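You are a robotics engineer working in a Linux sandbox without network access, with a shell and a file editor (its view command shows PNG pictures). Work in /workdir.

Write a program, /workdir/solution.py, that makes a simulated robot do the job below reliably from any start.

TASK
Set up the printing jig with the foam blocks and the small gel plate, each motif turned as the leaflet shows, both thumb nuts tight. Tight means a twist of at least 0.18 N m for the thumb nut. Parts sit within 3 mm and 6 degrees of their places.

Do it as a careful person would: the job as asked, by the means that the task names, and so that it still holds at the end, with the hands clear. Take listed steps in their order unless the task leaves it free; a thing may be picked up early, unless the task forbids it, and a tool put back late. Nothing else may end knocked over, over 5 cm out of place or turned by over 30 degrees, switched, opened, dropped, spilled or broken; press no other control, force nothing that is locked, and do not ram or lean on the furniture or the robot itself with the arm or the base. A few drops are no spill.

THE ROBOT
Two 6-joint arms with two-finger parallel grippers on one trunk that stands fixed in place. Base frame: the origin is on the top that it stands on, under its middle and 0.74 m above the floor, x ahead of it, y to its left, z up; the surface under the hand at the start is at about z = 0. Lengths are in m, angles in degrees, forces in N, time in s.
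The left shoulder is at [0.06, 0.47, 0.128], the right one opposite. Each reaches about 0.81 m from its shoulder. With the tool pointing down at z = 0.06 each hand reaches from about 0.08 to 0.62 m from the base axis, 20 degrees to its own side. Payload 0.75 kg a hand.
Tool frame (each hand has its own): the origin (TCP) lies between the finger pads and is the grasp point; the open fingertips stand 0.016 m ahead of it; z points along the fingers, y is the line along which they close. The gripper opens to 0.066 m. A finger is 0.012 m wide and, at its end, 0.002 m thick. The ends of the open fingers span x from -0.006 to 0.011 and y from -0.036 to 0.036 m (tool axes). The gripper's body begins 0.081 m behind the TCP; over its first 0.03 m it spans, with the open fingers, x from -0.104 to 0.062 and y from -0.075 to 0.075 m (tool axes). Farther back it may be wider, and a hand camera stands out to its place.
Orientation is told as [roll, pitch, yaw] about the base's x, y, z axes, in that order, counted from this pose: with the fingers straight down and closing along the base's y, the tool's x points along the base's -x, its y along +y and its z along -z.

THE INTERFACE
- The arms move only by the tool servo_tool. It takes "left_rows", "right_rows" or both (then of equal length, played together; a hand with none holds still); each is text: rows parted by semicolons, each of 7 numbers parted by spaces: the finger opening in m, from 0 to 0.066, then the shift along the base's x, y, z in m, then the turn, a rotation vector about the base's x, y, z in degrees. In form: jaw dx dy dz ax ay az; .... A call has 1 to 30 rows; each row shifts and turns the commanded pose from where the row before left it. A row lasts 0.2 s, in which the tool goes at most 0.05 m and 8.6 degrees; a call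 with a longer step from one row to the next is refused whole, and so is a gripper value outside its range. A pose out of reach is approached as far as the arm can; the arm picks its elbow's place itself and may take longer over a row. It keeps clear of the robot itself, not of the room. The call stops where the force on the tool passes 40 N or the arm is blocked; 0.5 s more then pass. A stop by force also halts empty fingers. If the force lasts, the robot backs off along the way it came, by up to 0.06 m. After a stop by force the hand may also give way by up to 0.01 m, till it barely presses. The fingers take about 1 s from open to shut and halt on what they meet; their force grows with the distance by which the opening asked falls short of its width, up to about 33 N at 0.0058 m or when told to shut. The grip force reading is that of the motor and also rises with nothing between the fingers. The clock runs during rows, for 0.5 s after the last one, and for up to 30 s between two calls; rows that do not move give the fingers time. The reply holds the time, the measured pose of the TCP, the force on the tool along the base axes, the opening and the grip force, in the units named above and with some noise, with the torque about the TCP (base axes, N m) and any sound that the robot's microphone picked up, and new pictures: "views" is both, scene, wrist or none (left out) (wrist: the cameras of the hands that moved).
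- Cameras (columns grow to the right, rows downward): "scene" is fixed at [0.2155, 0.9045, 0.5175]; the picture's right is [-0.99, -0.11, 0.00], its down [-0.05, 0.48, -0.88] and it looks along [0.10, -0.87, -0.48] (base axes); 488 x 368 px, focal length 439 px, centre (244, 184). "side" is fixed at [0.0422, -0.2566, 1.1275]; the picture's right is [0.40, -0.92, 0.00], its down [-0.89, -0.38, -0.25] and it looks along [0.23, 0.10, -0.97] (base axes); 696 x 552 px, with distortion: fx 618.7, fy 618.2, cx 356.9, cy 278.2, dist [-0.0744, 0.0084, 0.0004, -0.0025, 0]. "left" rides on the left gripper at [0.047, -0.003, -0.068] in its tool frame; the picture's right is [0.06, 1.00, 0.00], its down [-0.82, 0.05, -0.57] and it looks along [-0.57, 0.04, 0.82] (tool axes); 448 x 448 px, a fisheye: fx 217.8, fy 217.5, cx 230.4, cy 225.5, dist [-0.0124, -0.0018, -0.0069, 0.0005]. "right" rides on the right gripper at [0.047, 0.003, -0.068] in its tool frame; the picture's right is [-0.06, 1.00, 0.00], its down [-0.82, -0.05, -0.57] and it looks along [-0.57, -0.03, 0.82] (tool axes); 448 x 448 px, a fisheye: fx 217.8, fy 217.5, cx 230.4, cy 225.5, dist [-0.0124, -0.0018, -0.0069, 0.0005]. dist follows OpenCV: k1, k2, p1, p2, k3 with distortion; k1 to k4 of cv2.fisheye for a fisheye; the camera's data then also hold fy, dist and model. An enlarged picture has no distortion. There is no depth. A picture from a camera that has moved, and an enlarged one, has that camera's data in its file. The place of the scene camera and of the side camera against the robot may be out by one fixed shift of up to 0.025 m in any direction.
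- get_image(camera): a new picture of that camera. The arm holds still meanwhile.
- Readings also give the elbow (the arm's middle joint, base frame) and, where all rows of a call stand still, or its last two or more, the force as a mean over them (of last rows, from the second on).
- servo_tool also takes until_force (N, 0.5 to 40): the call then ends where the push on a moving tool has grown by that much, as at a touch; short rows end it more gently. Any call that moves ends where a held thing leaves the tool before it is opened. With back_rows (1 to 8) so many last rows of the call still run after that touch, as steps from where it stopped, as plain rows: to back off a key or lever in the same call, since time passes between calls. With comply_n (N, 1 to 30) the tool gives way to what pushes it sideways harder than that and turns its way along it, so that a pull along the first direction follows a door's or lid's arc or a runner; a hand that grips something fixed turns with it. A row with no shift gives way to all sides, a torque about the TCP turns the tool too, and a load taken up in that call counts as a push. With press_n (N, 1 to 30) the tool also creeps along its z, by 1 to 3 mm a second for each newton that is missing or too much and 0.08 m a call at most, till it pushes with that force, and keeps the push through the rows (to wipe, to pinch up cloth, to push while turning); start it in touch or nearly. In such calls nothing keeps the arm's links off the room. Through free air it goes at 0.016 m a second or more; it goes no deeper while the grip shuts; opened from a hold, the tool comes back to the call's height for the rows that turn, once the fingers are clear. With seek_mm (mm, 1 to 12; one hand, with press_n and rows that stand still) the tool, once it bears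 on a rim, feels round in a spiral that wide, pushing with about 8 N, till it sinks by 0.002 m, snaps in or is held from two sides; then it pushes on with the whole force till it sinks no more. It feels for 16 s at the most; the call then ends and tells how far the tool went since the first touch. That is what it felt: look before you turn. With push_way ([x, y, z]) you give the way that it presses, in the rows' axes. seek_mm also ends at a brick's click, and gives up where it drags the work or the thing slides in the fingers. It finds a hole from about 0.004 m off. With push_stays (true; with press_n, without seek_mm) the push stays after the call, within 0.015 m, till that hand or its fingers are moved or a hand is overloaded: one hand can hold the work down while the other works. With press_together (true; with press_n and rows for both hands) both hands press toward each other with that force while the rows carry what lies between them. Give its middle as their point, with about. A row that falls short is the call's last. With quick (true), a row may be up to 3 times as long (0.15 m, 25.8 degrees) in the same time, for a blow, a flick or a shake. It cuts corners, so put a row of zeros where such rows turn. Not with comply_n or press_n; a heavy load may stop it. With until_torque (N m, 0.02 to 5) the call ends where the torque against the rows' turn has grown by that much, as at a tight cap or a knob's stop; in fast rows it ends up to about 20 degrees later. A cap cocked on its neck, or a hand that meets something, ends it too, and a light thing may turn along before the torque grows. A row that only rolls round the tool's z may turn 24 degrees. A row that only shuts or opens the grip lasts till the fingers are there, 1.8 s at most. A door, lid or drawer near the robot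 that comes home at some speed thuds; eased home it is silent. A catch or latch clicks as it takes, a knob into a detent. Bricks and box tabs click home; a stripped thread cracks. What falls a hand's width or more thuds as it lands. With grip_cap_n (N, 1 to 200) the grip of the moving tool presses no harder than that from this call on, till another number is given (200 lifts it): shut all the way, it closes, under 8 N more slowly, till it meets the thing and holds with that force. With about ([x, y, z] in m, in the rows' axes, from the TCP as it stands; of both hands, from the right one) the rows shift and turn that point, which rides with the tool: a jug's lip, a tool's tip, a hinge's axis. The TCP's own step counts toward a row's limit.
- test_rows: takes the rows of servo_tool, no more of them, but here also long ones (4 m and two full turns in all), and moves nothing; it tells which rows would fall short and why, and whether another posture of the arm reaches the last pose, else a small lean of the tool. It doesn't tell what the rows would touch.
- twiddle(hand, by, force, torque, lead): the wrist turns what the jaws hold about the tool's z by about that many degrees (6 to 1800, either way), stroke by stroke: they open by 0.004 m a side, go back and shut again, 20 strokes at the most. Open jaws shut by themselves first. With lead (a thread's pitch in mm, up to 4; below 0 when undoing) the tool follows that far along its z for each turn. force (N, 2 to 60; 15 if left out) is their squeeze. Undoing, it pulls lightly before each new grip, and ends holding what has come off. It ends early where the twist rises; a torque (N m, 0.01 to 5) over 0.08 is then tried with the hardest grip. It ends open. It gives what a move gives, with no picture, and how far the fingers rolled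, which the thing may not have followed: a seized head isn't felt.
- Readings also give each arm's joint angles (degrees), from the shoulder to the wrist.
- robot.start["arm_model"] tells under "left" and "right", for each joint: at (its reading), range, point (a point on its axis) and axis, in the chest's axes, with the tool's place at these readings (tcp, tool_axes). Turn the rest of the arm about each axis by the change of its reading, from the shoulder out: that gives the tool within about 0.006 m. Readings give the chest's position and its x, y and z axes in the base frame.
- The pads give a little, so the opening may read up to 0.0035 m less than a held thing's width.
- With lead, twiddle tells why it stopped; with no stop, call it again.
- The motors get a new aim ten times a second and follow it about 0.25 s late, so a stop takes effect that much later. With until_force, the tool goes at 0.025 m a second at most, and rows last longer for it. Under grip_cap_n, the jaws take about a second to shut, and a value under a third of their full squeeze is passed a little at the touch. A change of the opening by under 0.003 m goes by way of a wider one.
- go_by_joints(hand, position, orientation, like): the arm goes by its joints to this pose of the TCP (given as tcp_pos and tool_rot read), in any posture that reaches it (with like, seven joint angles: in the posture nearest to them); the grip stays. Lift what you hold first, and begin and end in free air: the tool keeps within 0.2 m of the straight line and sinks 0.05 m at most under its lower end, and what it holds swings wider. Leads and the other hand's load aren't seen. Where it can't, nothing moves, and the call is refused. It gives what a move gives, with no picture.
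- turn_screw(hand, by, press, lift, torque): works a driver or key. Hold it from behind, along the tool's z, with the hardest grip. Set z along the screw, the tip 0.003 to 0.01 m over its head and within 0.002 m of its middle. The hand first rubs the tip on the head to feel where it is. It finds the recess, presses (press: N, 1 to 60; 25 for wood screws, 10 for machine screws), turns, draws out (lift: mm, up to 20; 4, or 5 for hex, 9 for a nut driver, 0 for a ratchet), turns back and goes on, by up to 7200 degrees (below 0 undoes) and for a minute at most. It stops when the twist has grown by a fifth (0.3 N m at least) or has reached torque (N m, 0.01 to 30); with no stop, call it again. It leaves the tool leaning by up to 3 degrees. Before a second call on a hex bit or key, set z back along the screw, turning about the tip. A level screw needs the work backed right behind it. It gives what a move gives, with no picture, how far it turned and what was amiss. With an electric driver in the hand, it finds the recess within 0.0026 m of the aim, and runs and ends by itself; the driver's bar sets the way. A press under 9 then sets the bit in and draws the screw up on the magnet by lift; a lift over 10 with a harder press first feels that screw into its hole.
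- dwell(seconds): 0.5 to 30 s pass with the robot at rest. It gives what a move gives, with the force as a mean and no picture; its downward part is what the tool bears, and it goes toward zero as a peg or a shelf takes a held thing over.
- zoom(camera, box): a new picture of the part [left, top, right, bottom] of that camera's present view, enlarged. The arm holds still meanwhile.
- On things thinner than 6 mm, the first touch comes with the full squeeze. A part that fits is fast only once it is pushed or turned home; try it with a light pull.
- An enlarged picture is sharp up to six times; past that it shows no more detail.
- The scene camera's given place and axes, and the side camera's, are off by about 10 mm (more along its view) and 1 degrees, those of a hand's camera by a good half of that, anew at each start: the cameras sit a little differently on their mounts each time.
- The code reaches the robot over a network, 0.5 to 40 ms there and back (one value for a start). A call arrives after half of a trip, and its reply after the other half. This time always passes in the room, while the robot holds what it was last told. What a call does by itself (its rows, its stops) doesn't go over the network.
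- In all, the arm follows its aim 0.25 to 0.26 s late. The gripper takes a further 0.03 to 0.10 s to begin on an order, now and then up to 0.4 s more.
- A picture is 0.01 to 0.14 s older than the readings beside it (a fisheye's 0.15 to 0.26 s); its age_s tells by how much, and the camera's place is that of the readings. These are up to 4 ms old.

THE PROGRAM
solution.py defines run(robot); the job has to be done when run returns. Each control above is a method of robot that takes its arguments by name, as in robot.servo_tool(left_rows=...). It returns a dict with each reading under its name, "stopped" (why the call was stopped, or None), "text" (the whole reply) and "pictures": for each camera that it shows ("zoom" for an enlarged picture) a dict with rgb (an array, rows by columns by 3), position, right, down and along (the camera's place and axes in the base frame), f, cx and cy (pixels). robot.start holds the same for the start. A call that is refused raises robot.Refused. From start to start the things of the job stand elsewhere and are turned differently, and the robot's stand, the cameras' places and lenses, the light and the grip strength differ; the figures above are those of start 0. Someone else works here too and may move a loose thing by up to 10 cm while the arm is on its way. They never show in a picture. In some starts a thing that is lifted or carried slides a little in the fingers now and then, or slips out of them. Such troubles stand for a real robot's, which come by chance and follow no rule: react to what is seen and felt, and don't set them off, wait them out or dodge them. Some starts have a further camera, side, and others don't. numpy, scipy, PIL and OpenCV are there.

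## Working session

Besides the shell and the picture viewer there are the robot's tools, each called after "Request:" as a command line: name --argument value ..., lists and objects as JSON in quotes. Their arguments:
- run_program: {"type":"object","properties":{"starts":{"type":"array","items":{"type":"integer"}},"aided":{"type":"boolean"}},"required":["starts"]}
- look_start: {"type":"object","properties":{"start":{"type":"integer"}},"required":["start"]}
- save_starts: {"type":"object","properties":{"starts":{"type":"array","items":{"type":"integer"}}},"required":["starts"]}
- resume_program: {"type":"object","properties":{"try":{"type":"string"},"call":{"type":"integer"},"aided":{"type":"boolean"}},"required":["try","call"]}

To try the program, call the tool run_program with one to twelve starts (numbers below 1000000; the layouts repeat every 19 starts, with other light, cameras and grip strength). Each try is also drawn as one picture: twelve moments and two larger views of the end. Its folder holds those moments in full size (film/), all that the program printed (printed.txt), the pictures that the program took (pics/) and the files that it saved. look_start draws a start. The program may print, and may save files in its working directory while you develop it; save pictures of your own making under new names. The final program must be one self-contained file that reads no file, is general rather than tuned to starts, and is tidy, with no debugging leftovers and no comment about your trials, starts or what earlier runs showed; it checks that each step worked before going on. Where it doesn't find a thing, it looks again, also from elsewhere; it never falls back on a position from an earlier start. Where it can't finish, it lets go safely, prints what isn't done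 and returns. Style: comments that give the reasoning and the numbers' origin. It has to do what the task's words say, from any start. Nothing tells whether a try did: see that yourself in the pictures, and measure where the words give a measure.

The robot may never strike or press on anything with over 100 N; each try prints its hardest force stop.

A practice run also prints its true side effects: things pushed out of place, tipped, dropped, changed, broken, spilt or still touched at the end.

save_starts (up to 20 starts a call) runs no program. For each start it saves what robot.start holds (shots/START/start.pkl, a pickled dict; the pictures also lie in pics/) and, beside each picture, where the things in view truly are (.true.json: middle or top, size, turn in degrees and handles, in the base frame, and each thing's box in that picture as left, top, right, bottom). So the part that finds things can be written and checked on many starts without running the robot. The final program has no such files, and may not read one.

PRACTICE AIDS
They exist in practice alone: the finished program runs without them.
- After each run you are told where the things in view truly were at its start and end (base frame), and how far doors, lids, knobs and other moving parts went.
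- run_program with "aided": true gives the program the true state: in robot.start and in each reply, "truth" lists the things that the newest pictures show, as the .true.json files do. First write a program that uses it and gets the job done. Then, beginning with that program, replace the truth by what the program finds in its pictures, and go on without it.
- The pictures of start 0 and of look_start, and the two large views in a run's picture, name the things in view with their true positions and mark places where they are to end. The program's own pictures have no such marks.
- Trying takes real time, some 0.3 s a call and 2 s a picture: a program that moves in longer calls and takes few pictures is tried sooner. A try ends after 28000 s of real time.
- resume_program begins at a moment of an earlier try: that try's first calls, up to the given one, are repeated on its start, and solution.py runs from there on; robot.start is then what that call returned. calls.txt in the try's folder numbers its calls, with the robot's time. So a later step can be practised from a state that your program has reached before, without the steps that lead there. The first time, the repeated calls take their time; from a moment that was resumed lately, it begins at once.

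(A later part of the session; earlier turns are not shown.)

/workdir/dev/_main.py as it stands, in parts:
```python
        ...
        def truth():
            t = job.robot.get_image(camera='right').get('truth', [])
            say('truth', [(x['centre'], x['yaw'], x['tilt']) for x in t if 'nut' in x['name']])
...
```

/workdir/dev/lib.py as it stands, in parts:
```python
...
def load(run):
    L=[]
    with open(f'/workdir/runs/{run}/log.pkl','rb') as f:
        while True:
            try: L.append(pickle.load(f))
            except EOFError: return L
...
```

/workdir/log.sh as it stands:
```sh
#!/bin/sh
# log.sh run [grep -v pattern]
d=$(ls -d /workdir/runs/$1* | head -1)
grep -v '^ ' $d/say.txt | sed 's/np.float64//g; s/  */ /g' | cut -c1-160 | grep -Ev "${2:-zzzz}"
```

```bash
cd /workdir && cat src/70_moves.py src/75_fitting.py
```

```text
# ---------------------------------------------------------------- looking, carrying, gripping

PARK = {'left': pose(DOWN, (0.28, 0.47, 0.2)), 'right': pose(DOWN, (0.28, -0.47, 0.2))}
# Points that each arm surveys; together they cover the work area. The later ones serve a second search.
SURVEY = {'left': ((0.42, 0.06), (0.44, 0.35), (0.22, 0.36), (0.18, 0.08), (0.33, 0.2), (0.35, 0.52), (0.35, -0.08)),
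          'right': ((0.43, -0.17), (0.44, -0.45), (0.24, -0.46), (0.18, -0.2), (0.35, -0.32), (0.12, -0.05))}


class Worker:
    """The two arms at the table. One works at a time, while the other waits out of the way."""

    def __init__(self, robot):
        self.robot, self.scene = robot, Scene()
        self.arms = [Arm(robot, hand) for hand in ('left', 'right')]
        self.busy = list(self.arms)
        self.held = None  # the part in the working hand, and its pose in the tool's frame

    def use(self, arm):
        for other in self.busy:
            if other is not arm:
                self.travel(other, PARK[other.hand], OPEN)
        self.busy = [arm] if arm else []

    def room_at(self, arm, T, jaw=None):
        """The room that the arm and its load have at a tool pose."""
        if not self.held:
            return self.scene.arm_room(arm, T, OPEN if jaw is None else max(jaw, arm.width))
        part, grip = self.held
        return min(self.scene.arm_room(arm, T, arm.width, part), self.scene.room(apply(T @ grip, part.hull), part))

    def routes(self, arm, start, goal):
        """Stops for ways up, across and down, the lowest first: what slips out should not fall far."""
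        shoulder = SHOULDER[arm.hand]
        middle = unit(sum(unit((T[:3, 3] - shoulder) * (1, 1, 0)) for T in (start, goal)))
        heights = min(start[2, 3], goal[2, 3]) + np.array([0, 15, 30, 45, 60, 80, 110, 150]) * MM
        # Far out or close in, the arm may have no room to turn the hand; it then does so at a middling reach.
        for reach in (None, 0.42, 0.33):
            for height in heights:
                A, B = (raised(T, max(0, height - T[2, 3])) for T in (start, goal))
                via = reach and np.r_[(shoulder + reach * middle)[:2], max(A[2, 3], B[2, 3])]
                yield [A, B] if reach is None else [A, pose(A[:3, :3], via), pose(B[:3, :3], via), B]

    def travel(self, arm, goal, jaw=None):
        start, best = arm.tool, (-np.inf, None)
        for stops in self.routes(arm, start, goal):
            ways = [arm.way(A, B) for A, B in zip([start] + stops, stops + [goal])]
            if None not in ways:
                room = min(self.room_at(arm, T, jaw) for T in stops[:1] + sum(ways[1:-1], []))
                best = max(best, (room, stops), key=lambda b: b[0])
                if room > 10 * MM:
                    break
        if best[0] < min(3 * MM, self.room_at(arm, start, jaw) - MM):
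            raise Setback(f'the {arm.hand} arm has no clear way to {np.round(goal[:3, 3], 3)}')
        if not arm.go(*best[1], goal, jaw=jaw, pace=(30 if self.held else 42) * MM):
            raise Setback(f'the {arm.hand} arm met something on its way')

    def look_at(self, arm, point, distance, roll=0, lean=0, tilt=0):
        self.use(arm)
        for T in arm.vantages(np.array(point), distance, roll, lean, tilt):
            if self.room_at(arm, T) > 15 * MM:
                self.travel(arm, T, OPEN)
                return arm.look()
        raise Setback(f'the {arm.hand} camera cannot get over {np.round(point, 2)}')

    def calibrate(self):
        """Measure each camera's place, its white and its arm's joint errors; this also finds the jig."""
        jig, sightings, views = self.scene.jig, [], []
        for arm in self.arms:
            picture = self.robot.start['pictures'][arm.hand]
            arm.white = board_colour(arm.view(picture))
            if arm.find_mount(picture) < 0.7:  # something dark was behind the fingers
                self.look_at(arm, (0.35, 0.2 * np.sign(SHOULDER[arm.hand][1]), 0), 0.2)
                arm.find_mount(arm.picture)
        mounts = {arm: arm.mount for arm in self.arms}
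        for arm in self.arms:
            good = 0
            for roll, lean, tilt, distance in CALIBRATION_VIEWS * 2:
                aim = (0.3, -0.04, JIG_Z) if jig.T is None else jig.T[:3, 3]
                try:
                    view = self.look_at(arm, aim, distance, roll, lean, tilt)
                except Setback:
                    continue
                found = jig.search(view, WORK_AREA, [], doubt=spread(4, 4, 12, 8))
                if found:
                    sightings.append((arm, arm.q, inv(view.eye) @ found[0].T))
                    jig.T, misfits = solve_errors(self.arms, mounts, sightings, found[0].T)
                    good = sum(s[0] is arm and misfit < 3 for s, misfit in zip(sightings, misfits))
                    views.append((arm, arm.q, view))
                if good == len(CALIBRATION_VIEWS):
                    break
            if good < 4:
                raise Setback('the jig is not to be found')
            say('calibrated', arm.hand, misfits, arm.offsets / DEG, jig.T[:3, 3] / MM, yaw_of(jig.T) / DEG)  #DBG
            for x, y in SURVEY[arm.hand][:4]:
                view = self.look_at(arm, (x, y, 0.02), 0.21)
                views.append((arm, arm.q, view))
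        for arm, q, view in views:
            view.eye = tool_at(arm.hand, q + arm.offsets) @ arm.mount
        return [view for _, _, view in views]

    def spot(self, views, part):
        """Take the clearest sighting of a part in these pictures."""
        others = self.scene.others(part)
        found = [(f.share - np.linalg.norm(f.T[:3, 3] - view.eye[:3, 3]), f) for view in views
                 for f in part.search(view, WORK_AREA, others, count=2 if part.period else 5)]
        part.T = max(found, key=lambda f: f[0])[1].T if found else None
        say('spot', part.name, len(found), found and (part.T[:3, 3] / MM, yaw_of(part.T) / DEG, max(found, key=lambda f: f[0])[1].share))  #DBG
        return bool(found)

    def survey(self):
        views = self.calibrate()
        self.scene.set_board(find_board(views))
        say('board', self.scene.board / MM)  #DBG
        # Coloured parts come first, so that their dark motifs and shadows aren't taken for the dark parts.
        for name in ('frame', *BLOCKS, 'gel', 'bar', 'nut', 'other nut'):
            self.spot([view for i, view in enumerate(views) if i % 11 > 6 or i % 11 == 0], self.scene.parts[name])

    def seek(self, part, near):
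        """Search the table for a part, beginning where it was last."""
        part.T = None
        places = [(arm, np.array(xy)) for arm in self.arms for xy in SURVEY[arm.hand]]
        places.sort(key=lambda p: np.linalg.norm(p[1] - near))
        nearest = min(self.arms, key=lambda arm: np.linalg.norm(SHOULDER[arm.hand][:2] - near) - 0.15 * (arm in self.busy))
        for arm, (x, y) in [(nearest, near)] + places:
            try:
                if self.spot([self.look_at(arm, (x, y, 0.02), 0.17, roll=90 * self.searches % 270 - 90)], part):
                    return
            except Setback:
                continue
        self.searches += 1
        raise Setback(f'the {part.name} is not to be found')

    searches = 1

    def pick(self, part, goal, way=()):
        """Grip a part so that it can be brought to its goal, or nearer. Returns the plan."""
        scene = self.scene
        for _ in range(6):
            if part.T is None:
                self.seek(part, goal[:2, 3])
            grasp, target, final = plan(scene, self.arms, part, goal, way)
            arm, before = grasp.arm, part.T
            self.use(arm)
            self.travel(arm, raised(part.T @ grasp.G, HOVER), OPEN)
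            view = arm.look()
            if not scene.locate(view, part):
                self.seek(part, before[:2, 3])
                continue
            part.T = min(alike(part, part.T), key=lambda T: np.linalg.norm(rotvec(T[:3, :3].T @ before[:3, :3])))
            scene.review(view, part)
            opening = grasp.taking(scene, part, part.T)[1]
            moved = untwist(inv(before) @ part.T)
            say('seen', part.name, moved[:3] / DEG, moved[3:] / MM, 'tilt', tilt_of(part.T) / DEG, 'z', part.T[2, 3] / MM, opening)  #DBG
            if opening and np.linalg.norm(moved[3:]) < 15 * MM and np.linalg.norm(moved[:3]) < 20 * DEG:
                break
        else:
            raise Setback(f'the {part.name} does not stay where it is seen')
        T = part.T @ grasp.G
        arm.go(raised(T, 18 * MM), jaw=opening, pace=10 * MM, rest=2)
        arm.go(T, pace=6 * MM)
        arm.settle(T, 1.2 * MM, TIP, 2)
        miss = untwist(inv(T) @ arm.tool)
        if np.linalg.norm(miss[3:]) < 4 * MM:
            arm.grip(0, grip_cap_n=HANDLING[part.name].force)
        say('grip', miss[3:] / MM, 'width', arm.width / MM)  #DBG
        if not -4.5 * MM < arm.width - grasp.width < 2 * MM:
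            self.let_go(arm, opening)
            raise Setback(f'the fingers did not close on the {part.name}')
        self.held = (part, inv(arm.tool) @ part.T)
        return grasp, target, final

    def let_go(self, arm, opening):
        """Open the fingers where the hand stands, and draw it up."""
        arm.follow([arm.tool], free=False, rest=0)  # so that no push is left in the arm when the fingers part
        arm.grip(min(opening, OPEN))
        if self.held:
            part, grip = self.held
            part.T, self.held = arm.tool @ grip, None
        arm.go(next(T for T in (raised(arm.tool, h * MM) for h in (32, 24, 16, 8, 0)) if arm.way(arm.tool, T)),
               pace=12 * MM)

    def check_hold(self, arm, view):
        """See how the part sits in the fingers."""
        part, grip = self.held
        found = part.refine(view, arm.tool @ grip, spread(5, 2, 2.5, 2.5), (), 8)
        slid = untwist(inv(arm.tool @ grip) @ found.T)  #DBG
        say('hold', part.name, found.seen, found.share, slid[:3] / DEG, slid[3:] / MM, 'tip in part', apply(inv(found.T) @ arm.tool, TIP) / MM, 'w', arm.width / MM)  #DBG
        log('hold', part.name, arm.tool @ grip, (found.T, found.seen, found.share))  #DBG
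        if arm.width < HANDLING[part.name].width - 6 * MM:
            self.held = None
            raise Setback(f'the {part.name} slipped out of the fingers')
        part.T, self.held = found.T, (part, inv(arm.tool) @ found.T)


# ---------------------------------------------------------------- fitting the parts into the jig

# Each part's place in the jig (mm), in the leaflet's order: blocks row by row from the studs, bar, gel, frame.
SEATS = {'tree': (-18.4, 29.2, 10.5), 'heart': (-58.5, 29.2, 10.5), 'fish': (-18.4, -10.9, 10.5),
         'house': (-58.5, -10.9, 10.5), 'boat': (-18.4, -51, 10.5), 'moon': (-58.5, -51, 10.5),
         'bar': (-86.4, -11, 10.5), 'gel': (58.5, -11, 3.5), 'frame': (0, 0, 8),
         'nut': (80, 72, 24), 'other nut': (-80, 72, 24)}

# The ways in, as (x, y, z in mm from the seat, lean about x and y in degrees). The pockets leave 0.7 mm of play,
# less than the arm's tremor; so each part comes in with room to spare and is pushed against its neighbours or the
# walls. The arm is soft: a command 3 mm beyond them presses with about 1 N.
WALL_WAY = ((-3, -3, 24), (-3, -3, 6), (-3, 3, 6), (4, 2, 6), (2, 2, -2))
ROW_WAY = ((-3, -3, 24), (-3, -3, 13.5), (-3, 3, 13.5), (-3, 3, 5), (4, 1, 5), (2, 0, -2))
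NOOK_WAY = ((-3, -3, 24), (-3, -3, 13.5), (-3, 3, 13.5), (4, 2.5, 13.5), (2, 2, -2))
WAYS_IN = {'tree': WALL_WAY, 'heart': WALL_WAY, 'fish': WALL_WAY, 'house': NOOK_WAY, 'boat': ROW_WAY, 'moon': NOOK_WAY,
           'bar': ((-4, 0, 24), (-4, 0, 13.5), (4, 0, 13.5), (2, 0, -2)),
           'gel': ((-3, -3, 22, -2, 4), (-3, -3, 9.5, -2, 4), (-3, 4, 9.5, -2, 4), (4, 3, 9.5, -2, 4),
                   (3, 3, 3, -0.5, 1), (2, 2, -2)),
           'frame': ((0, 0, 24), (0, 0, 19), (0, 0, 8), (0, 0, -6)),
           'nut': ((0, 0, 17), (0, 0, 11), (0, 0, 3)), 'other nut': ((0, 0, 17), (0, 0, 11), (0, 0, 3))}


def waypoint(x, y, z, about_x=0, about_y=0):
    return pose(rx(about_x * DEG) @ ry(about_y * DEG), np.array([x, y, z]) * MM)


class Job(Worker):
    def seat(self, part):
        return self.scene.jig.T @ shift(*np.array(SEATS[part.name]) * MM)

    def find_jig(self, view):
        if not self.scene.locate(view, self.scene.jig, spread(0.7, 1, 2.5, 1.5)):
            raise Setback('the jig is not where it was')

    def misplacement(self, part):
        """The part's twist from its seat."""
        return min((untwist(inv(T) @ part.T) for T in alike(part, self.seat(part))), key=lambda x: abs(x[2]))

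    def set_down(self, grasp, part, spot):
        arm = grasp.arm
        self.travel(arm, raised(spot, 20 * MM) @ inv(self.held[1]))
        self.check_hold(arm, arm.look())
        arm.go(raised(spot, -1.5 * MM) @ inv(self.held[1]), pace=6 * MM, free=False)
        self.let_go(arm, grasp.width + 12 * MM)
        part.T = spot

    def poke(self, *points):
        """Lead the end of the shut fingers down to the first point and on through the others, and up again.

        The points are in the jig's frame and may lie within what is touched. Returns where the end got to."""
        jig, options = self.scene.jig.T, []
        for arm in self.arms:
            for turn in range(0, 360, 90):
                for pitch in (0, -12, 12, -25, 25):
                    R = jig[:3, :3] @ rz(turn * DEG) @ DOWN @ ry(pitch * DEG)
                    poses = [pose(R, p - R @ TIP) for p in apply(jig, points)]
                    poses = [raised(poses[0], 18 * MM)] + poses
                    if all(map(arm.reaches, poses)) and self.scene.arm_room(arm, poses[0], 0) > 0:
                        turning = np.linalg.norm(rotvec(R.T @ arm.tool[:3, :3]))
                        options.append((abs(pitch) + 40 * (arm not in self.busy) + 5 * turning, arm, poses))
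        if not options:
            raise Setback('no hand reaches into the jig')
        _, arm, poses = min(options, key=lambda o: o[0])
        self.use(arm)
        self.travel(arm, poses[0], 0)
        for T in poses[1:]:
            arm.go(T, pace=5 * MM, free=False)
        end = apply(inv(jig) @ arm.tool, TIP)
        say('  poke', np.array(points[-1]) / MM, '->', end / MM)  #DBG
        arm.go(raised(arm.tool, 15 * MM), pace=10 * MM)
        return end

    def wiggle(self, arm, T, radius):
        """Rub the held part round its pose T in a circle, rocking it about the vertical, so that it finds its way in."""
        angles = np.arange(0, 361, 30) * DEG
        arm.follow([T @ flat(radius * np.cos(a), radius * np.sin(a), 0, 0.4 * DEG * radius / MM * np.sin(2 * a))
                    @ inv(self.held[1]) for a in angles] + [T @ inv(self.held[1])], free=False)

    def lower(self, grasp, part, turn):
        """One try at leading the held part into its seat. Tells whether it got as deep as the fingers let it."""
        arm, scene = grasp.arm, self.scene
        way = [waypoint(*point) @ turn for point in WAYS_IN[part.name]]
        for _ in range(3):
            self.travel(arm, self.seat(part) @ way[0] @ inv(self.held[1]))
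            view = arm.look()
            self.check_hold(arm, view)
            self.find_jig(view)
            off = untwist(inv(self.seat(part) @ way[0]) @ part.T)
            if np.linalg.norm(off[3:]) < 4 * MM and np.linalg.norm(off[:3]) < 2.5 * DEG:
                break
        seat, in_hand = self.seat(part), inv(self.held[1])
        drop = next(h for h in np.arange(0, 0.05, 0.5 * MM)
                    if scene.arm_room(arm, raised(seat @ turn @ in_hand, h), grasp.width + 4 * MM, part) > 0)
        for T in way[1:]:
            arm.go(seat @ raised(T, max(0, drop - 5 * MM - T[2, 3])) @ in_hand, pace=4 * MM, free=False)
            e = untwist(inv(seat) @ arm.tool @ self.held[1] @ inv(turn))  #DBG
            say('  at', T[:3, 3] / MM, '->', e[3:] / MM, e[:3] / DEG, 'drop', drop / MM)  #DBG
        for radius in (1.5 * MM, 2.5 * MM, 3.5 * MM, None):
            height = (inv(seat) @ arm.tool @ self.held[1])[2, 3]
            if height < drop + 3 * MM:
                return True
            say('  wiggle', height / MM)  #DBG
            if radius:
                self.wiggle(arm, raised(seat @ turn, height - 6 * MM), radius)
        return False

    def insert(self, grasp, part, target):
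        arm, scene = grasp.arm, self.scene
        turn = inv(self.seat(part)) @ target
        any(self.lower(grasp, part, turn) for _ in range(3))
        self.let_go(arm, grasp.width + 4 * MM)
        view = arm.look()
        if part.name != 'frame':
            self.find_jig(view)
        scene.locate(view, part)
        e = self.misplacement(part)
        say('PLACED', part.name, e[3:] / MM, e[:3] / DEG)  #DBG
        if part.name in ('bar', 'gel'):
            for y in (-45, 45):
                self.poke((np.array(SEATS[part.name]) + (0, y, -6)) * MM + part.shape.high[2] * UP)
            return True
        return np.linalg.norm(e[3:]) < 3.5 * MM and np.linalg.norm(e[:3]) < 4 * DEG

    def fit_part(self, part):
        for _ in range(4):
            try:
                grasp, target, final = self.pick(part, self.seat(part), [waypoint(*WAYS_IN[part.name][1])])
                if not final:
                    self.set_down(grasp, part, target)
                elif self.insert(grasp, part, target):
                    part.T = flat(*part.T[:2, 3], self.seat(part)[2, 3], yaw_of(part.T))
                    self.scene.fitted.append(part)
                    if part.name not in BLOCKS:
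                        self.scene.lock()
                    return
            except Setback as trouble:
                say('SETBACK', trouble)  #DBG
                if self.held:
                    raise
        raise Setback(f'the {part.name} does not go into its place')
```

```bash
cd /workdir && for f in dbg.py lib.py main1.py main_res.py main_nut.py main_nut2.py show.py t3.py truth.py; do echo "=== $f"; cat dev/$f; done
```

```text
=== dbg.py
import pickle, traceback
LOG = []


def log(kind, *items):
    def pack(x):
        if isinstance(x, dict) and 'rgb' in x:
            return dict(x, rgb=cv2.imencode('.png', x['rgb'])[1])
        return x.copy() if isinstance(x, np.ndarray) else x
    with open('log.pkl', 'ab') as f:
        pickle.dump((kind, CLOCK[0], CLOCK[1]) + tuple(pack(x) for x in items), f)


def say(*items):
    with open('say.txt', 'a') as f, np.printoptions(suppress=True, precision=2, linewidth=200):
        print(f'[{CLOCK[1]} {CLOCK[0]:.0f}s p{CLOCK[2]}]', *[f'{x:.2f}' if isinstance(x, float) else x for x in items], file=f)


CLOCK = [0, 0, 0]


class Counted:
    def __init__(self, robot):
        self.robot, self.start, self.Refused = robot, robot.start, robot.Refused

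    def __getattr__(self, name):
        def call(**kw):
            r = getattr(self.robot, name)(**kw)
            CLOCK[0], CLOCK[1], CLOCK[2] = r.get('clock', CLOCK[0]), CLOCK[1] + 1, CLOCK[2] + (name in ('get_image', 'zoom'))
            if r.get('truth'):
                log('truth', r['truth'])
            return r
        return call


def state_of(job):
    keep = ('offsets', 'mount', 'white', 'told_mount', 'command', 'side', 'unsure', 'jaw', 'q', 'width')
    return dict(clock=list(CLOCK), arms=[{k: getattr(a, k) for k in keep} for a in job.arms], board=job.scene.board,
                parts={n: p.T for n, p in job.scene.parts.items()}, fitted=[p.name for p in job.scene.fitted],
                busy=[a.hand for a in job.busy])


def restore(robot, path):
    S = pickle.load(open(path, 'rb'))
    job = Job.__new__(Job)
    job.robot, job.scene, job.held, job.arms = robot, Scene(), None, []
    for hand, d in zip(('left', 'right'), S['arms']):
        a = Arm.__new__(Arm)
        a.robot, a.hand = robot, hand
        a.__dict__.update(d)
        job.arms.append(a)
    job.busy = [a for a in job.arms if a.hand in S['busy']]
    job.scene.set_board(S['board'])
    for n, T in S['parts'].items():
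        job.scene.parts[n].T = T
    job.scene.fitted = [job.scene.parts[n] for n in S['fitted']]
    if 'bar' in S['fitted']:
        for p in job.scene.fitted:
            p.T = np.eye(4)
        job.scene.lock()
    CLOCK[:] = S['clock']
    return job
=== lib.py
import glob,pickle,sys,time,os
def log(*a): pass
for _f in sorted(glob.glob('/workdir/src/[1-8]*.py')): exec(compile(open(_f).read(),_f,'exec'))
np.set_printoptions(suppress=True,precision=2,linewidth=190)
sys.path.insert(0,'/workdir/dev')
from sheet import sheet
TRUTH=pickle.load(open('/workdir/dev/truth.pkl','rb'))
class Fake:
    def __init__(s,start): s.start=start
def start_of(s): return pickle.load(open(f'/workdir/shots/{s}/start.pkl','rb'))
def canvas(v,sc=2,mask=True):
    im=v.rgb[:,:,::-1].copy()
    if mask: im[v.clear==0]=im[v.clear==0]//2+np.uint8([60,0,0])
    return cv2.resize(im,None,fx=sc,fy=sc,interpolation=cv2.INTER_CUBIC)
def draw(im,v,shape,T,col=(0,255,0)):
    sc=im.shape[0]/v.rgb.shape[0]
    P=shape.edges((inv(T)@v.eye)[:3,3])[0]
    for u in v.pixels(apply(T,P)):
        if np.all(np.abs(u)<3000): cv2.circle(im,tuple(int(a) for a in np.round(((u+0.5)*sc-0.5)*8)),6,col,-1,cv2.LINE_AA,3)
    return im
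def load(run):
    L=[]
    with open(f'/workdir/runs/{run}/log.pkl','rb') as f:
        while True:
            try: L.append(pickle.load(f))
            except EOFError: return L
def view_of(e,cal=None):
    hand,p,q,w,off,mount,white=e[3:10]
    a=Arm.__new__(Arm);a.hand,a.q,a.width,a.offsets,a.mount,a.white=hand,q,w,off,mount,white
    if cal: a.offsets,a.mount=cal
    v=a.view(dict(p,rgb=cv2.imdecode(p['rgb'],1)));v.arm=a;v.call=e[2];return v
def views(run): return [view_of(e) for e in load(run) if e[0]=='picture']
NAMES={'jig':'printing jig','frame':'red paper frame','bar':'black lock bar','gel':'small gel plate','heart':'pink heart block','tree':'green tree block','house':'yellow house block','fish':'blue fish block','moon':'purple moon block','boat':'orange boat block'}
def board_of(s): return np.array(TRUTH[s%19].get('white work board',{}).get('centre',[.423,.002])[:2])
def overlays(run,sc=3):
    """pictures with the fits logged after them"""
    out=[];P=make_parts()
    for e in load(run):
        if e[0]=='picture': v=view_of(e);v.fits=[];out.append(v)
        if e[0] in('locate','hold') and e[5]: out[-1].fits.append((e[3],)+tuple(e[5]))
    return out
def drawn(v,sc=3):
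    im=canvas(v,sc,False);P=make_parts()
    for n,T,se,sh in v.fits: draw(im,v,P[n].shape,T,(0,255,0) if n!='jig' else (255,255,0))
    return im
def crop(v,c,im,r=45):
    k=im.shape[0]/448;u=(v.pixels(np.array(c))*k).astype(int);r=int(r*k);im=cv2.copyMakeBorder(im,r,r,r,r,0);return im[max(u[1],0):u[1]+2*r,max(u[0],0):u[0]+2*r]
=== main1.py


def run(robot):
    job = Job(Counted(robot))
    try:
        job.survey()
        pickle.dump(state_of(job), open('state_survey.pkl', 'wb'))
        for name in SEATS:
            job.fit_part(job.scene.parts[name])
            pickle.dump(state_of(job), open(f'state_{name}.pkl', 'wb'))
        job.use(None)
    except Exception:
        say(traceback.format_exc())
        print(traceback.format_exc()[-300:])
=== main_res.py


def run(robot):
    job = restore(Counted(robot), '@STATE@')
    try:
        for name in SEATS:
            if job.scene.parts[name] not in job.scene.fitted:
                job.fit_part(job.scene.parts[name])
                pickle.dump(state_of(job), open(f'state_{name}_{CLOCK[1]}.pkl', 'wb'))
        job.use(None)
    except Exception:
        say(traceback.format_exc())
        print(traceback.format_exc()[-300:])
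=== main_nut.py


def run(robot):
    job = restore(Counted(robot), '@STATE@')
    try:
        part = job.scene.parts['nut']
        while True:
            grasp, target, final = job.pick(part, job.seat(part), [waypoint(0, 0, 11)])
            if final:
                break
            job.set_down(grasp, part, target)
        arm = grasp.arm
        q5 = joints_at(arm.hand, target @ grasp.G)[5] - arm.offsets[5]
        turn = inv(job.seat(part)) @ target @ pose(rz(q5 + 165 * DEG))
        job.travel(arm, job.seat(part) @ waypoint(0, 0, 17) @ turn @ inv(job.held[1]))
        view = arm.look()
        job.check_hold(arm, view)
        job.find_jig(view)
        seat, in_hand = job.seat(part), inv(job.held[1])
        say('axis', apply(job.held[1], (0, 0, 0)) / MM, job.held[1][:3, 2], arm.q / DEG)

        def tell(*a):
            e = untwist(inv(seat) @ arm.tool @ inv(G))
            say(*a, '->', (inv(seat) @ arm.tool @ inv(G))[:3, 3] / MM, 'q5', arm.q[5] / DEG, 'lag', (joints_at(arm.hand, arm.command)[5] - arm.q[5]) / DEG, 'M %.3f' % arm.roll_torque, 'w', arm.width / MM)
        G = shift(z=(in_hand[2, 3] - grasp.G[2, 3])) @ grasp.G
        for p in ((0, 0, 11), (0, 0, 7), (0, 0, 2), (3, 0, 2), (-3, 0, 2), (0, 3, 2), (0, -3, 2), (0, 0, 2)):
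            arm.go(seat @ waypoint(*p) @ turn @ in_hand, pace=4 * MM, free=False)
            tell(p)
        z = 3.0
        for stroke in range(10):
            angles = np.arange(0, 329, 8.2)
            poses = [seat @ waypoint(0, 0, z - a / 360) @ turn @ pose(rz(-a * DEG)) @ G for a in angles]
            ok = arm.follow(poses, free=False, until_torque=0.12)
            tell('stroke', stroke, ok)
            if not ok:
                break
            if stroke == 0:
                arm.follow([raised(poses[-1], 9 * MM)], free=False, rest=2)
                tell('pull')
            z = 5.0 - stroke * 0.9
            poses = [seat @ waypoint(0, 0, z) @ turn @ pose(rz(-a * DEG)) @ G for a in angles[::-1]]
            arm.follow(poses[:1], free=False, rest=0)
            arm.grip(0.034)
            arm.follow(poses)
            tell('back')
            arm.grip(0, grip_cap_n=18)
            tell('shut')
        arm.look()
        arm.grip(0, grip_cap_n=33)
        for k in range(14):
            arm.play([arm.command @ pose(rz(3 * DEG))] * 3, [0] * 3)
            tell('step', k)
            if arm.roll_torque > 0.45:
                break
        arm.play([arm.command @ pose(rz(-(joints_at(arm.hand, arm.command)[5] - arm.q[5])))] * 3, [0] * 3)
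        tell('relaxed')
        job.let_go(arm, 0.036)
        arm.look()
    except Exception:
        say(traceback.format_exc())
=== main_nut2.py


def run(robot):
    job = restore(Counted(robot), '@STATE@')
    try:
        arm = job.arms[1]
        arm.note(robot.start)
        arm.lost_track()
        arm.jaw = 0.036
        part = job.scene.parts['nut']
        seat = job.seat(part)
        part.T = raised(seat, 6 * MM)
        view = arm.look()
        job.find_jig(view)
        seat = job.seat(part)
        f = part.refine(view, raised(seat, 6 * MM), spread(3, 1, 2, 3), [], 6)
        say('nut at', (inv(seat) @ f.T)[:3, 3] / MM, tilt_of(f.T) / DEG, f.share)
        G = pose(DOWN, (0, 0, 0.008))
        turn = pose(rz(joints_at(arm.hand, seat @ G)[5] - arm.offsets[5] + 165 * DEG))

        def at(z, a):
            return seat @ waypoint(0, 0, z) @ turn @ pose(rz(-a * DEG)) @ G

        def tell(*a):
            say(*a, '->', (inv(seat) @ arm.tool @ inv(G))[:3, 3] / MM, 'q5', arm.q[5] / DEG, 'lag', (joints_at(arm.hand, arm.command)[5] - arm.q[5]) / DEG, 'M %.3f' % arm.roll_torque, 'w', arm.width / MM)

        def truth():
            t = job.robot.get_image(camera='right').get('truth', [])
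            say('truth', [(x['centre'], x['yaw'], x['tilt']) for x in t if 'nut' in x['name']])
        job.travel(arm, at(35, 0), 0.036)
        angles = np.arange(0, 329, 8.2)
        for stroke in range(9):
            z = 6 - 0.9 * stroke
            arm.go(at(z, 0), pace=8 * MM)
            arm.grip(0, grip_cap_n=18)
            tell('shut')
            for chunk in np.array_split(angles, 4):
                arm.follow([at(z - 1 - a / 360, a) for a in chunk], free=False)
                tell('  turn')
                if arm.roll_torque > 0.25:
                    return truth()
            if stroke < 2:
                arm.follow([at(z + 7, angles[-1])], free=False, rest=2)
                tell('pull')
                arm.follow([at(z - 2, angles[-1])], free=False, rest=2)
            truth()
            arm.grip(0.034)
            arm.follow([at(z - 0.9, a) for a in angles[::-1]])
    except Exception:
        say(traceback.format_exc())
=== show.py
"""show.py run call,call,... [scale] : logged pictures with their fits"""
exec(open('/workdir/dev/lib.py').read())
run=sys.argv[1]; want=[int(c) for c in sys.argv[2].split(',')]; sc=float(sys.argv[3]) if len(sys.argv)>3 else 1.2
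V=overlays(run); ims=[]
for c in want:
    v=min(V,key=lambda v:abs(v.call-c)); im=drawn(v,3)
    if len(sys.argv)>4:
        l,t,r,b=[3*int(x) for x in sys.argv[4].split(',')]; im=im[t:b,l:r]
    im=cv2.resize(im,None,fx=sc/3,fy=sc/3,interpolation=cv2.INTER_AREA)
    cv2.putText(im,str(v.call),(2,14),0,0.5,(0,255,255)); ims.append(im)
    print(v.call,[(n,se,round(sh,2)) for n,T,se,sh in v.fits])
n=max(1,min(len(ims),1600//ims[0].shape[1]))
while len(ims)%n: ims.append(ims[0]*0)
cv2.imwrite('/workdir/dev/s.png',np.vstack([np.hstack(ims[i:i+n]) for i in range(0,len(ims),n)]))
=== t3.py
exec(open('/workdir/dev/lib.py').read())
R=[];SE=[]
def log(k,*a):
    if k=='search': SE.append(a)
def startviews(s):
    S=start_of(s);V=[]
    for h in('left','right'):
        a=Arm(Fake(S),h);a.find_mount(S['pictures'][h]);a.white=board_colour(a.view(S['pictures'][h]));v=a.view(S['pictures'][h])
        f=make_parts()['jig'].search(v,WORK_AREA,[],doubt=spread(4,4,12,8));j=TRUTH[s]['printing jig']
        if f: v.eye=flat(*j['centre'][:2],JIG_Z,j['yaw']*DEG)@inv(f[0].T)@v.eye;v.name=f'{s}{h[0]}';V.append(v)
    return V
if __name__=='__main__':
  if not os.path.exists('dev/sv.pkl'): pickle.dump({s:startviews(s) for s in range(19)},open('dev/sv.pkl','wb'))
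  SV=pickle.load(open('dev/sv.pkl','rb'))
  for s in range(19):
    V=SV[s]
    if not V: continue
    pass
    for v in V:
        for n,p in make_parts().items():
            if n in('jig','other nut'): continue
            SE.clear();t=time.time();p.search(v,WORK_AREA,fixtures(board_of(s)),count=6 if n=='nut' else 2);t=time.time()-t
            tr=TRUTH[s]['nuts'] if n=='nut' else [TRUTH[s][NAMES[n]]]
            for t0 in tr:
                c=np.array(t0['centre']);vis=v.shows(v.pixels(c+np.array([[1,1,0],[1,-1,0],[-1,1,0],[-1,-1,0]])*p.size*.6)).all()
                d=np.linalg.norm(c-v.eye[:3,3]);hit=[(T,se,sh) for _,T,se,sh in SE if np.linalg.norm(T[:2,3]-c[:2])<.025]
                if vis and d<1.9*(v.eye[2,3]-c[2]): R.append(('true',n,v.name,d,t,max(hit,key=lambda h:h[2]) if hit else None,t0))
            for _,T,se,sh in SE:
                if all(np.linalg.norm(T[:2,3]-t0['centre'][:2])>.025 for t0 in tr) and p.believes(Fit(T,se,1)): R.append(('false',n,v.name,0,t,(T,se,sh),None))
  pickle.dump(R,open('dev/t3.pkl','wb'));print()
  for n in make_parts():
    T=[r for r in R if r[1]==n and r[0]=='true' and r[3]<.45];F=[r for r in R if r[1]==n and r[0]=='false']
    if not T: continue
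    per=make_parts()[n].period or .001
    print(n,len(T),'t %.2f'%np.mean([r[4] for r in T]),'missed',[(r[2],round(r[3],2)) for r in T if r[5] is None],'shares',np.percentile([r[5][2] for r in T if r[5]],[0,10,50,100]),'badyaw',[r[2] for r in T if r[5] and abs(wrap(yaw_of(r[5][0])-r[6]['yaw']*DEG,per))>.15],'false',sorted([(round(float(r[5][2]),2),r[5][1],r[2]) for r in F])[::-1][:4])
=== truth.py
import json,glob,pickle
ALL={}
for s in range(19):
    tr={}
    for f in sorted(glob.glob(f'shots/{s}/**/*.true.json',recursive=True)):
        for t in json.load(open(f))['things']:
            n=t['name']
            if n=='thumb nut':
                l=tr.setdefault('nuts',[])
                if not any(x['centre']==t['centre'] for x in l): l.append(t)
            else: tr[n]=t
    ALL[s]=tr
pickle.dump(ALL,open('dev/truth.pkl','wb'))
for s,tr in ALL.items():
    b=tr.get('white work board',{}); l=tr.get('leaflet',{})
    print(s,len(tr),b.get('centre',b.get('top')),l.get('centre'),l.get('yaw'),tr['printing jig']['centre'],tr['printing jig']['yaw'],len(tr.get('nuts',[])))
print(list(ALL[0]))
LESSON: test ONE start first (crash replies cost 1.3k tokens each). get_image replies have NO readings (use picture's camera pose).
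```

View /workdir/start0/pics/000_side.png

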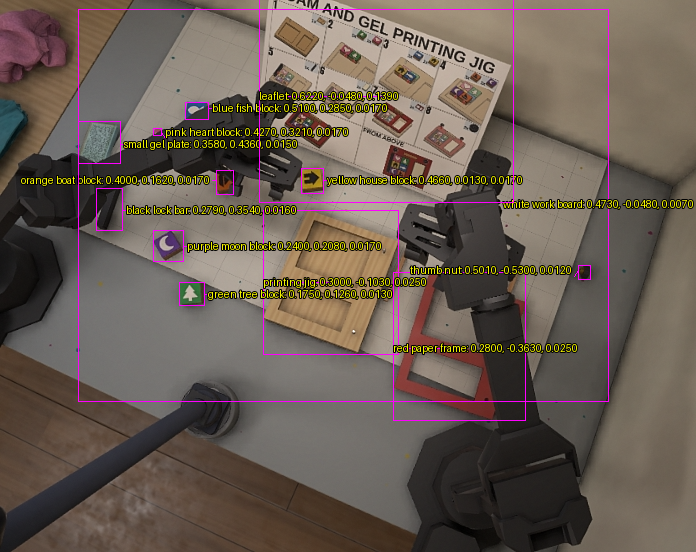

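```bash
cd /workdir && ./log.sh 024 | tail -70; ls runs; python3 - <<'E'
import pickle
T=pickle.load(open('dev/truth.pkl','rb'))
for s in range(19):
    j=T[s]['printing jig']
    print(s,j['centre'],j['yaw'],[(n['centre'],n.get('tilt')) for n in T[s].get('nuts',[])], [(k,v.get('tilt')) for k,v in T[s].items() if k!='nuts' and (v.get('tilt') or 0)>1.5 and 'leaf' not in k])
E
```

```text
[243 456s p53] nut at [ 0.52 -0.68 6. ] 0.49 0.77
[247 562s p53] shut -> [ 1.2 -2.54 5.74] q5 -165.26 lag -0.06 M 0.007 w 24.70
[248 564s p53] turn -> [-0.31 -2.35 5.43] q5 -82.83 lag 0.09 M 0.054 w 24.70
[249 567s p53] turn -> [-0.2 -0.97 5.44] q5 -1.13 lag 0.39 M 0.131 w 24.70
[250 570s p53] turn -> [ 0.89 -0.87 5.24] q5 80.67 lag 0.59 M 0.171 w 24.70
[251 573s p53] turn -> [ 1.43 -1.93 5.04] q5 162.98 lag 0.28 M 0.119 w 24.70
[252 574s p53] pull -> [ 2.19 -2.25 7.62] q5 163.11 lag 0.15 M 0.031 w 24.70
[254 575s p54] truth [([0.387, -0.078, 0.048], 152.0, 0), ([0.285, -0.506, 0.008], 9.0, 0)]
[259 588s p54] shut -> [ 0.12 -1.22 7.3 ] q5 -165.09 lag -0.23 M -0.004 w 23.70
[260 591s p54] turn -> [ 0.76 -1.05 6.82] q5 -83.10 lag 0.36 M 0.128 w 24.20
[261 594s p54] turn -> [ 0.61 -1.66 6.85] q5 -0.92 lag 0.18 M 0.110 w 23.50
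[262 597s p54] turn -> [ 0.29 -1.75 6.34] q5 80.91 lag 0.35 M 0.101 w 23.50
[263 599s p54] turn -> [ 0.26 -1.19 5.8 ] q5 162.64 lag 0.62 M 0.089 w 23.50
[264 600s p54] pull -> [ 0.39 -1.37 7.03] q5 163.02 lag 0.25 M 0.089 w 23.50
[266 602s p55] truth [([0.387, -0.078, 0.048], 178.0, 0), ([0.285, -0.506, 0.008], 9.0, 0)]
[271 615s p55] shut -> [ 0.17 -1.07 3.62] q5 -164.76 lag 0.04 M 0.001 w 23.60
[272 618s p55] turn -> [ 0.72 -1.1 3.26] q5 -83.25 lag 0.51 M 0.075 w 23.50
[273 621s p55] turn -> [ 0.57 -1.69 2.99] q5 -1.11 lag 0.37 M 0.091 w 23.50
[274 624s p55] turn -> [ 0.01 -1.67 3.05] q5 81.11 lag 0.15 M 0.085 w 23.50
[275 626s p55] turn -> [-0.22 -0.88 2.93] q5 163.03 lag 0.23 M 0.094 w 23.50
[276 626s p56] truth [([0.387, -0.078, 0.047], -148.0, 0), ([0.285, -0.506, 0.008], 9.0, 0)]
[281 639s p56] shut -> [-0.56 0.03 4.21] q5 -164.98 lag -0.12 M 0.006 w 23.50
[282 643s p56] turn -> [1.49 0.17 3.13] q5 -82.77 lag 0.03 M 0.133 w 23.60
[283 646s p56] turn -> [ 1.27 -2.24 2.71] q5 -0.59 lag -0.15 M 0.090 w 23.60
[284 649s p56] turn -> [-0.91 -2.43 2.29] q5 81.13 lag 0.13 M 0.086 w 23.60
[285 652s p56] turn -> [-1.57 -0.67 1.99] q5 162.79 lag 0.47 M 0.107 w 23.60
[286 652s p57] truth [([0.388, -0.078, 0.046], -111.0, 0), ([0.285, -0.506, 0.008], 9.0, 0)]
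[291 665s p57] shut -> [-0.7 0.17 0.44] q5 -165.06 lag 0.12 M 0.091 w 23.80
[292 668s p57] turn -> [ 1.29 -0.12 0.25] q5 -83.39 lag 0.65 M 0.116 w 23.80
[293 671s p57] turn -> [ 1.06 -1.88 0.19] q5 -1.01 lag 0.27 M 0.077 w 23.80
[294 673s p57] turn -> [-0.4 -2.23 0.01] q5 80.71 lag 0.55 M 0.115 w 23.80
[295 676s p57] turn -> [-1.16 -0.52 -0.12] q5 162.75 lag 0.51 M 0.063 w 23.80
[296 676s p58] truth [([0.388, -0.078, 0.045], -77.0, 0), ([0.285, -0.506, 0.008], 9.0, 0)]
[301 689s p58] shut -> [ 0.44 -1.75 -2.05] q5 -165.43 lag 0.00 M 0.006 w 24.00
[302 692s p58] turn -> [-0.32 -1.58 -2.11] q5 -83.17 lag 0.43 M 0.085 w 23.90
[303 695s p58] turn -> [-0.34 -0.64 -1.8 ] q5 -0.90 lag 0.16 M 0.089 w 23.80
[304 698s p58] turn -> [ 0.7 -0.3 -1.94] q5 81.05 lag 0.21 M 0.050 w 23.80
[305 700s p58] turn -> [ 1.05 -1.41 -2.32] q5 162.80 lag 0.46 M 0.240 w 23.80
[306 700s p59] truth [([0.388, -0.078, 0.044], -39.0, 0), ([0.285, -0.506, 0.008], 9.0, 0)]
[311 714s p59] shut -> [-0.38 -0.24 -3.84] q5 -165.12 lag -0.15 M -0.031 w 23.60
[312 717s p59] turn -> [13.32 10.8 -3.04] q5 -82.98 lag 0.24 M 0.034 w 4.80
[313 718s p59] STOPPED stopped in row 2 (right hand): the held thing left the tool; the commanded pose is now the measured one
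[313 718s p59] turn -> [14.96 10.79 -2.99] q5 -82.15 lag -0.00 M -0.087 w 0.00
[314 722s p59] turn -> [18.49 9.9 -3.19] q5 79.98 lag 1.28 M 0.267 w 0.00
[315 722s p60] truth [([0.39, -0.074, 0.044], -54.0, 0), ([0.285, -0.506, 0.008], 9.0, 0)]
002_start0
003_start5
004_start5
005_start16
005_start5
005_start6
006_start0
006_start6
007_start5
007_start6
008_start16
008_start5
008_start6
009_start5
009_start6
010_start0
010_start1
010_start11
010_start12
010_start13
010_start14
010_start2
010_start3
010_start4
010_start7
010_start8
010_start9
011_start12
012_start1
013_start1
014_start1
015_start1
016_start1
017_start1
018_start1
019_start1
020_start1
021_start0
022_start1
023_start1
024_start1
0 [0.3, -0.103, 0.025] -177.0 [([0.501, -0.53, 0.012], 90), ([0.505, -0.304, 0.014], 0)] [('green tree block', 7), ('small gel plate', 6), ('red paper frame', 5)]
1 [0.314, 0.002, 0.025] -90.0 [([0.173, -0.162, 0.014], 0), ([0.285, -0.506, 0.008], 0)] [('small gel plate', 3), ('red paper frame', 3)]
2 [0.346, -0.046, 0.025] -175.0 [([0.243, -0.415, 0.014], 0), ([0.511, -0.509, 0.008], 0)] [('orange boat block', 15), ('small gel plate', 7), ('red paper frame', 3)]
3 [0.379, -0.059, 0.025] -13.0 [([0.552, -0.289, 0.014], 0), ([0.308, -0.522, 0.008], 0)] []
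4 [0.234, -0.045, 0.025] 80.0 [([0.448, -0.468, 0.014], 0), ([0.505, -0.43, 0.014], 0)] []
5 [0.364, -0.048, 0.025] -90.0 [([0.492, -0.269, 0.014], 0), ([0.359, -0.501, 0.014], 0)] [('red paper frame', 5)]
6 [0.364, -0.048, 0.025] -90.0 [([0.515, -0.468, 0.014], 0), ([0.276, -0.449, 0.014], 0)] []
7 [0.336, -0.048, 0.025] -78.0 [([0.501, -0.549, 0.008], 0), ([0.516, -0.458, 0.014], 0)] [('red paper frame', 3)]
8 [0.288, -0.058, 0.025] 98.0 [([0.249, -0.276, 0.014], 0), ([0.448, -0.451, 0.014], 0)] [('black lock bar', 9)]
9 [0.211, -0.068, 0.025] -17.0 [([0.426, -0.161, 0.014], 0), ([0.305, -0.457, 0.014], 0)] []
10 [0.364, -0.048, 0.025] -90.0 [([0.222, -0.366, 0.014], 0), ([0.235, -0.295, 0.014], 0)] [('red paper frame', 2)]
11 [0.293, -0.067, 0.025] -1.0 [([0.274, -0.449, 0.014], 0), ([0.486, -0.557, 0.008], 0)] [('purple moon block', 10)]
12 [0.249, 0.011, 0.025] 7.0 [([0.474, -0.412, 0.014], 0), ([0.454, -0.273, 0.014], 0)] [('purple moon block', 10), ('orange boat block', 9)]
13 [0.314, 0.002, 0.025] -90.0 [([0.43, -0.434, 0.014], 0), ([0.466, -0.341, 0.014], 0)] [('black lock bar', 6), ('small gel plate', 4), ('red paper frame', 2)]
14 [0.388, -0.001, 0.025] -71.0 [([0.557, -0.244, 0.014], 0), ([0.255, -0.41, 0.014], 0)] [('small gel plate', 3)]
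15 [0.314, 0.002, 0.025] -90.0 [([0.408, -0.186, 0.014], 0), ([0.417, -0.44, 0.014], 0)] [('red paper frame', 2)]
16 [0.364, -0.048, 0.025] -90.0 [([0.479, -0.528, 0.012], 90), ([0.405, -0.556, 0.008], 0)] []
17 [0.224, 0.01, 0.025] -109.0 [([0.431, -0.229, 0.014], 0), ([0.436, -0.515, 0.008], 0)] [('small gel plate', 3), ('red paper frame', 4)]
18 [0.364, -0.048, 0.025] -90.0 [([0.253, -0.412, 0.014], 0), ([0.253, -0.324, 0.014], 0)] [('red paper frame', 3)]
```

```bash
cd /workdir && ./log.sh 023 | tail -42; cat runs/023_start1/calls.txt | tail -12 | cut -c1-200; ls runs/024_start1; tail -c 1500 runs/024_start1/printed.txt
```

```text
[242 456s p52] plan nut ('right', 0, 0, 8) 0.00
[244 462s p53] doubt nut 44 0.83
[244 462s p53] seen nut [1.29 1.92 0.09] [ 0.33 0.53 -1.07] tilt 1.89 z 21.70 0.04
[247 467s p53] grip [ 0.1 0.58 -0.56] width 25.00
[250 479s p54] hold nut 29 0.72 [1.38 3.38 0.01] [0.2 0.12 0.25] tip in part [-3.15 -0.26 -8.26] w 25.00
[250 479s p54] axis [-0.09 0.07 7.92] [-0.05 -0.02 -1. ] [ 49.23 33.07 70.72 3.56 74.09 -165.18]
[251 481s p54] (0, 0, 11) -> [ 0.13 -0.39 9.87] q5 -166.02 lag -0.55 M -0.032 w 25.00
[252 482s p54] (0, 0, 7) -> [-1.14 0.3 8.4 ] q5 -166.35 lag -0.24 M -0.019 w 25.00
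[253 483s p54] (0, 0, 2) -> [-2.14 2.31 6.66] q5 -166.56 lag -0.06 M -0.023 w 25.00
[254 484s p54] (3, 0, 2) -> [-0.13 0.8 6.64] q5 -166.62 lag -0.23 M 0.029 w 25.00
[255 485s p54] (-3, 0, 2) -> [-1.15 1.67 6.81] q5 -166.05 lag 0.18 M 0.043 w 25.00
[256 486s p54] (0, 3, 2) -> [-1.27 1.95 6.7 ] q5 -166.41 lag -0.44 M -0.008 w 25.00
[257 488s p54] (0, -3, 2) -> [-0.41 -0.3 6.73] q5 -166.12 lag 0.26 M 0.062 w 25.00
[258 489s p54] (0, 0, 2) -> [-0.65 -0.01 6.48] q5 -166.17 lag -0.45 M -0.024 w 25.00
[260 502s p54] stroke 0 True -> [-0.6 -1.13 7.1 ] q5 162.81 lag 0.25 M 0.011 w 25.00
[261 503s p54] pull -> [-0.97 -0.22 12.01] q5 163.04 lag 0.04 M 0.055 w 24.80
[265 514s p54] back -> [1.17 0.54 4.99] q5 -165.38 lag -0.15 M -0.085 w 33.60
[266 516s p54] shut -> [-0.06 0.02 5.13] q5 -165.17 lag -0.36 M 0.028 w 24.00
[267 522s p54] STOPPED stopped in row 15 (right hand): the torque grew by the amount asked; the commanded pose is now the measured one
[267 522s p54] stroke 1 False -> [ 2.04 -0.67 5.01] q5 -66.94 lag 0.00 M -0.107 w 24.00
[270 524s p55] step 0 -> [ 2.13 -0.77 5. ] q5 -64.66 lag 0.72 M 0.069 w 23.40
[271 526s p55] step 1 -> [ 2.14 -0.77 5.02] q5 -61.85 lag 0.90 M 0.084 w 23.40
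[272 527s p55] step 2 -> [ 2.15 -0.87 5.02] q5 -58.63 lag 0.69 M 0.072 w 23.40
[273 528s p55] step 3 -> [ 2.15 -0.95 5.02] q5 -55.59 lag 0.65 M 0.080 w 23.40
[274 529s p55] step 4 -> [ 2.16 -0.96 5.03] q5 -52.70 lag 0.76 M 0.082 w 23.40
[275 530s p55] step 5 -> [ 2.15 -1.05 4.93] q5 -49.67 lag 0.73 M 0.081 w 23.40
[276 531s p55] step 6 -> [ 2.16 -1.15 4.93] q5 -46.79 lag 0.84 M 0.083 w 23.40
[277 532s p55] step 7 -> [ 2.16 -1.15 4.93] q5 -43.77 lag 0.83 M 0.078 w 23.40
[278 534s p55] step 8 -> [ 2.25 -1.14 4.73] q5 -40.57 lag 0.63 M 0.080 w 23.40
[279 535s p55] step 9 -> [ 2.27 -1.25 4.74] q5 -37.57 lag 0.62 M 0.041 w 23.40
[280 536s p55] step 10 -> [ 2.15 -1.26 4.72] q5 -35.01 lag 1.06 M 0.088 w 23.40
[281 537s p55] step 11 -> [ 2.16 -1.32 4.74] q5 -31.51 lag 0.56 M 0.077 w 23.40
[282 538s p55] step 12 -> [ 2.16 -1.43 4.63] q5 -28.81 lag 0.86 M 0.107 w 23.40
[283 539s p55] step 13 -> [ 2.05 -1.43 4.63] q5 -25.71 lag 0.77 M 0.138 w 23.40
[284 540s p55] relaxed -> [ 2.15 -1.43 4.63] q5 -26.12 lag 0.41 M -0.061 w 23.40
277 532.4 s servo_tool
278 533.6 s servo_tool
279 534.7 s servo_tool
280 535.8 s servo_tool
281 537.0 s servo_tool
282 538.1 s servo_tool
283 539.2 s servo_tool
284 540.4 s servo_tool
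285 541.1 s servo_tool
286 542.2 s servo_tool
287 543.7 s servo_tool
288 543.8 s get_image
calls.txt
film
film.png
log.pkl
pics
printed.txt
say.txt
solution.py
```

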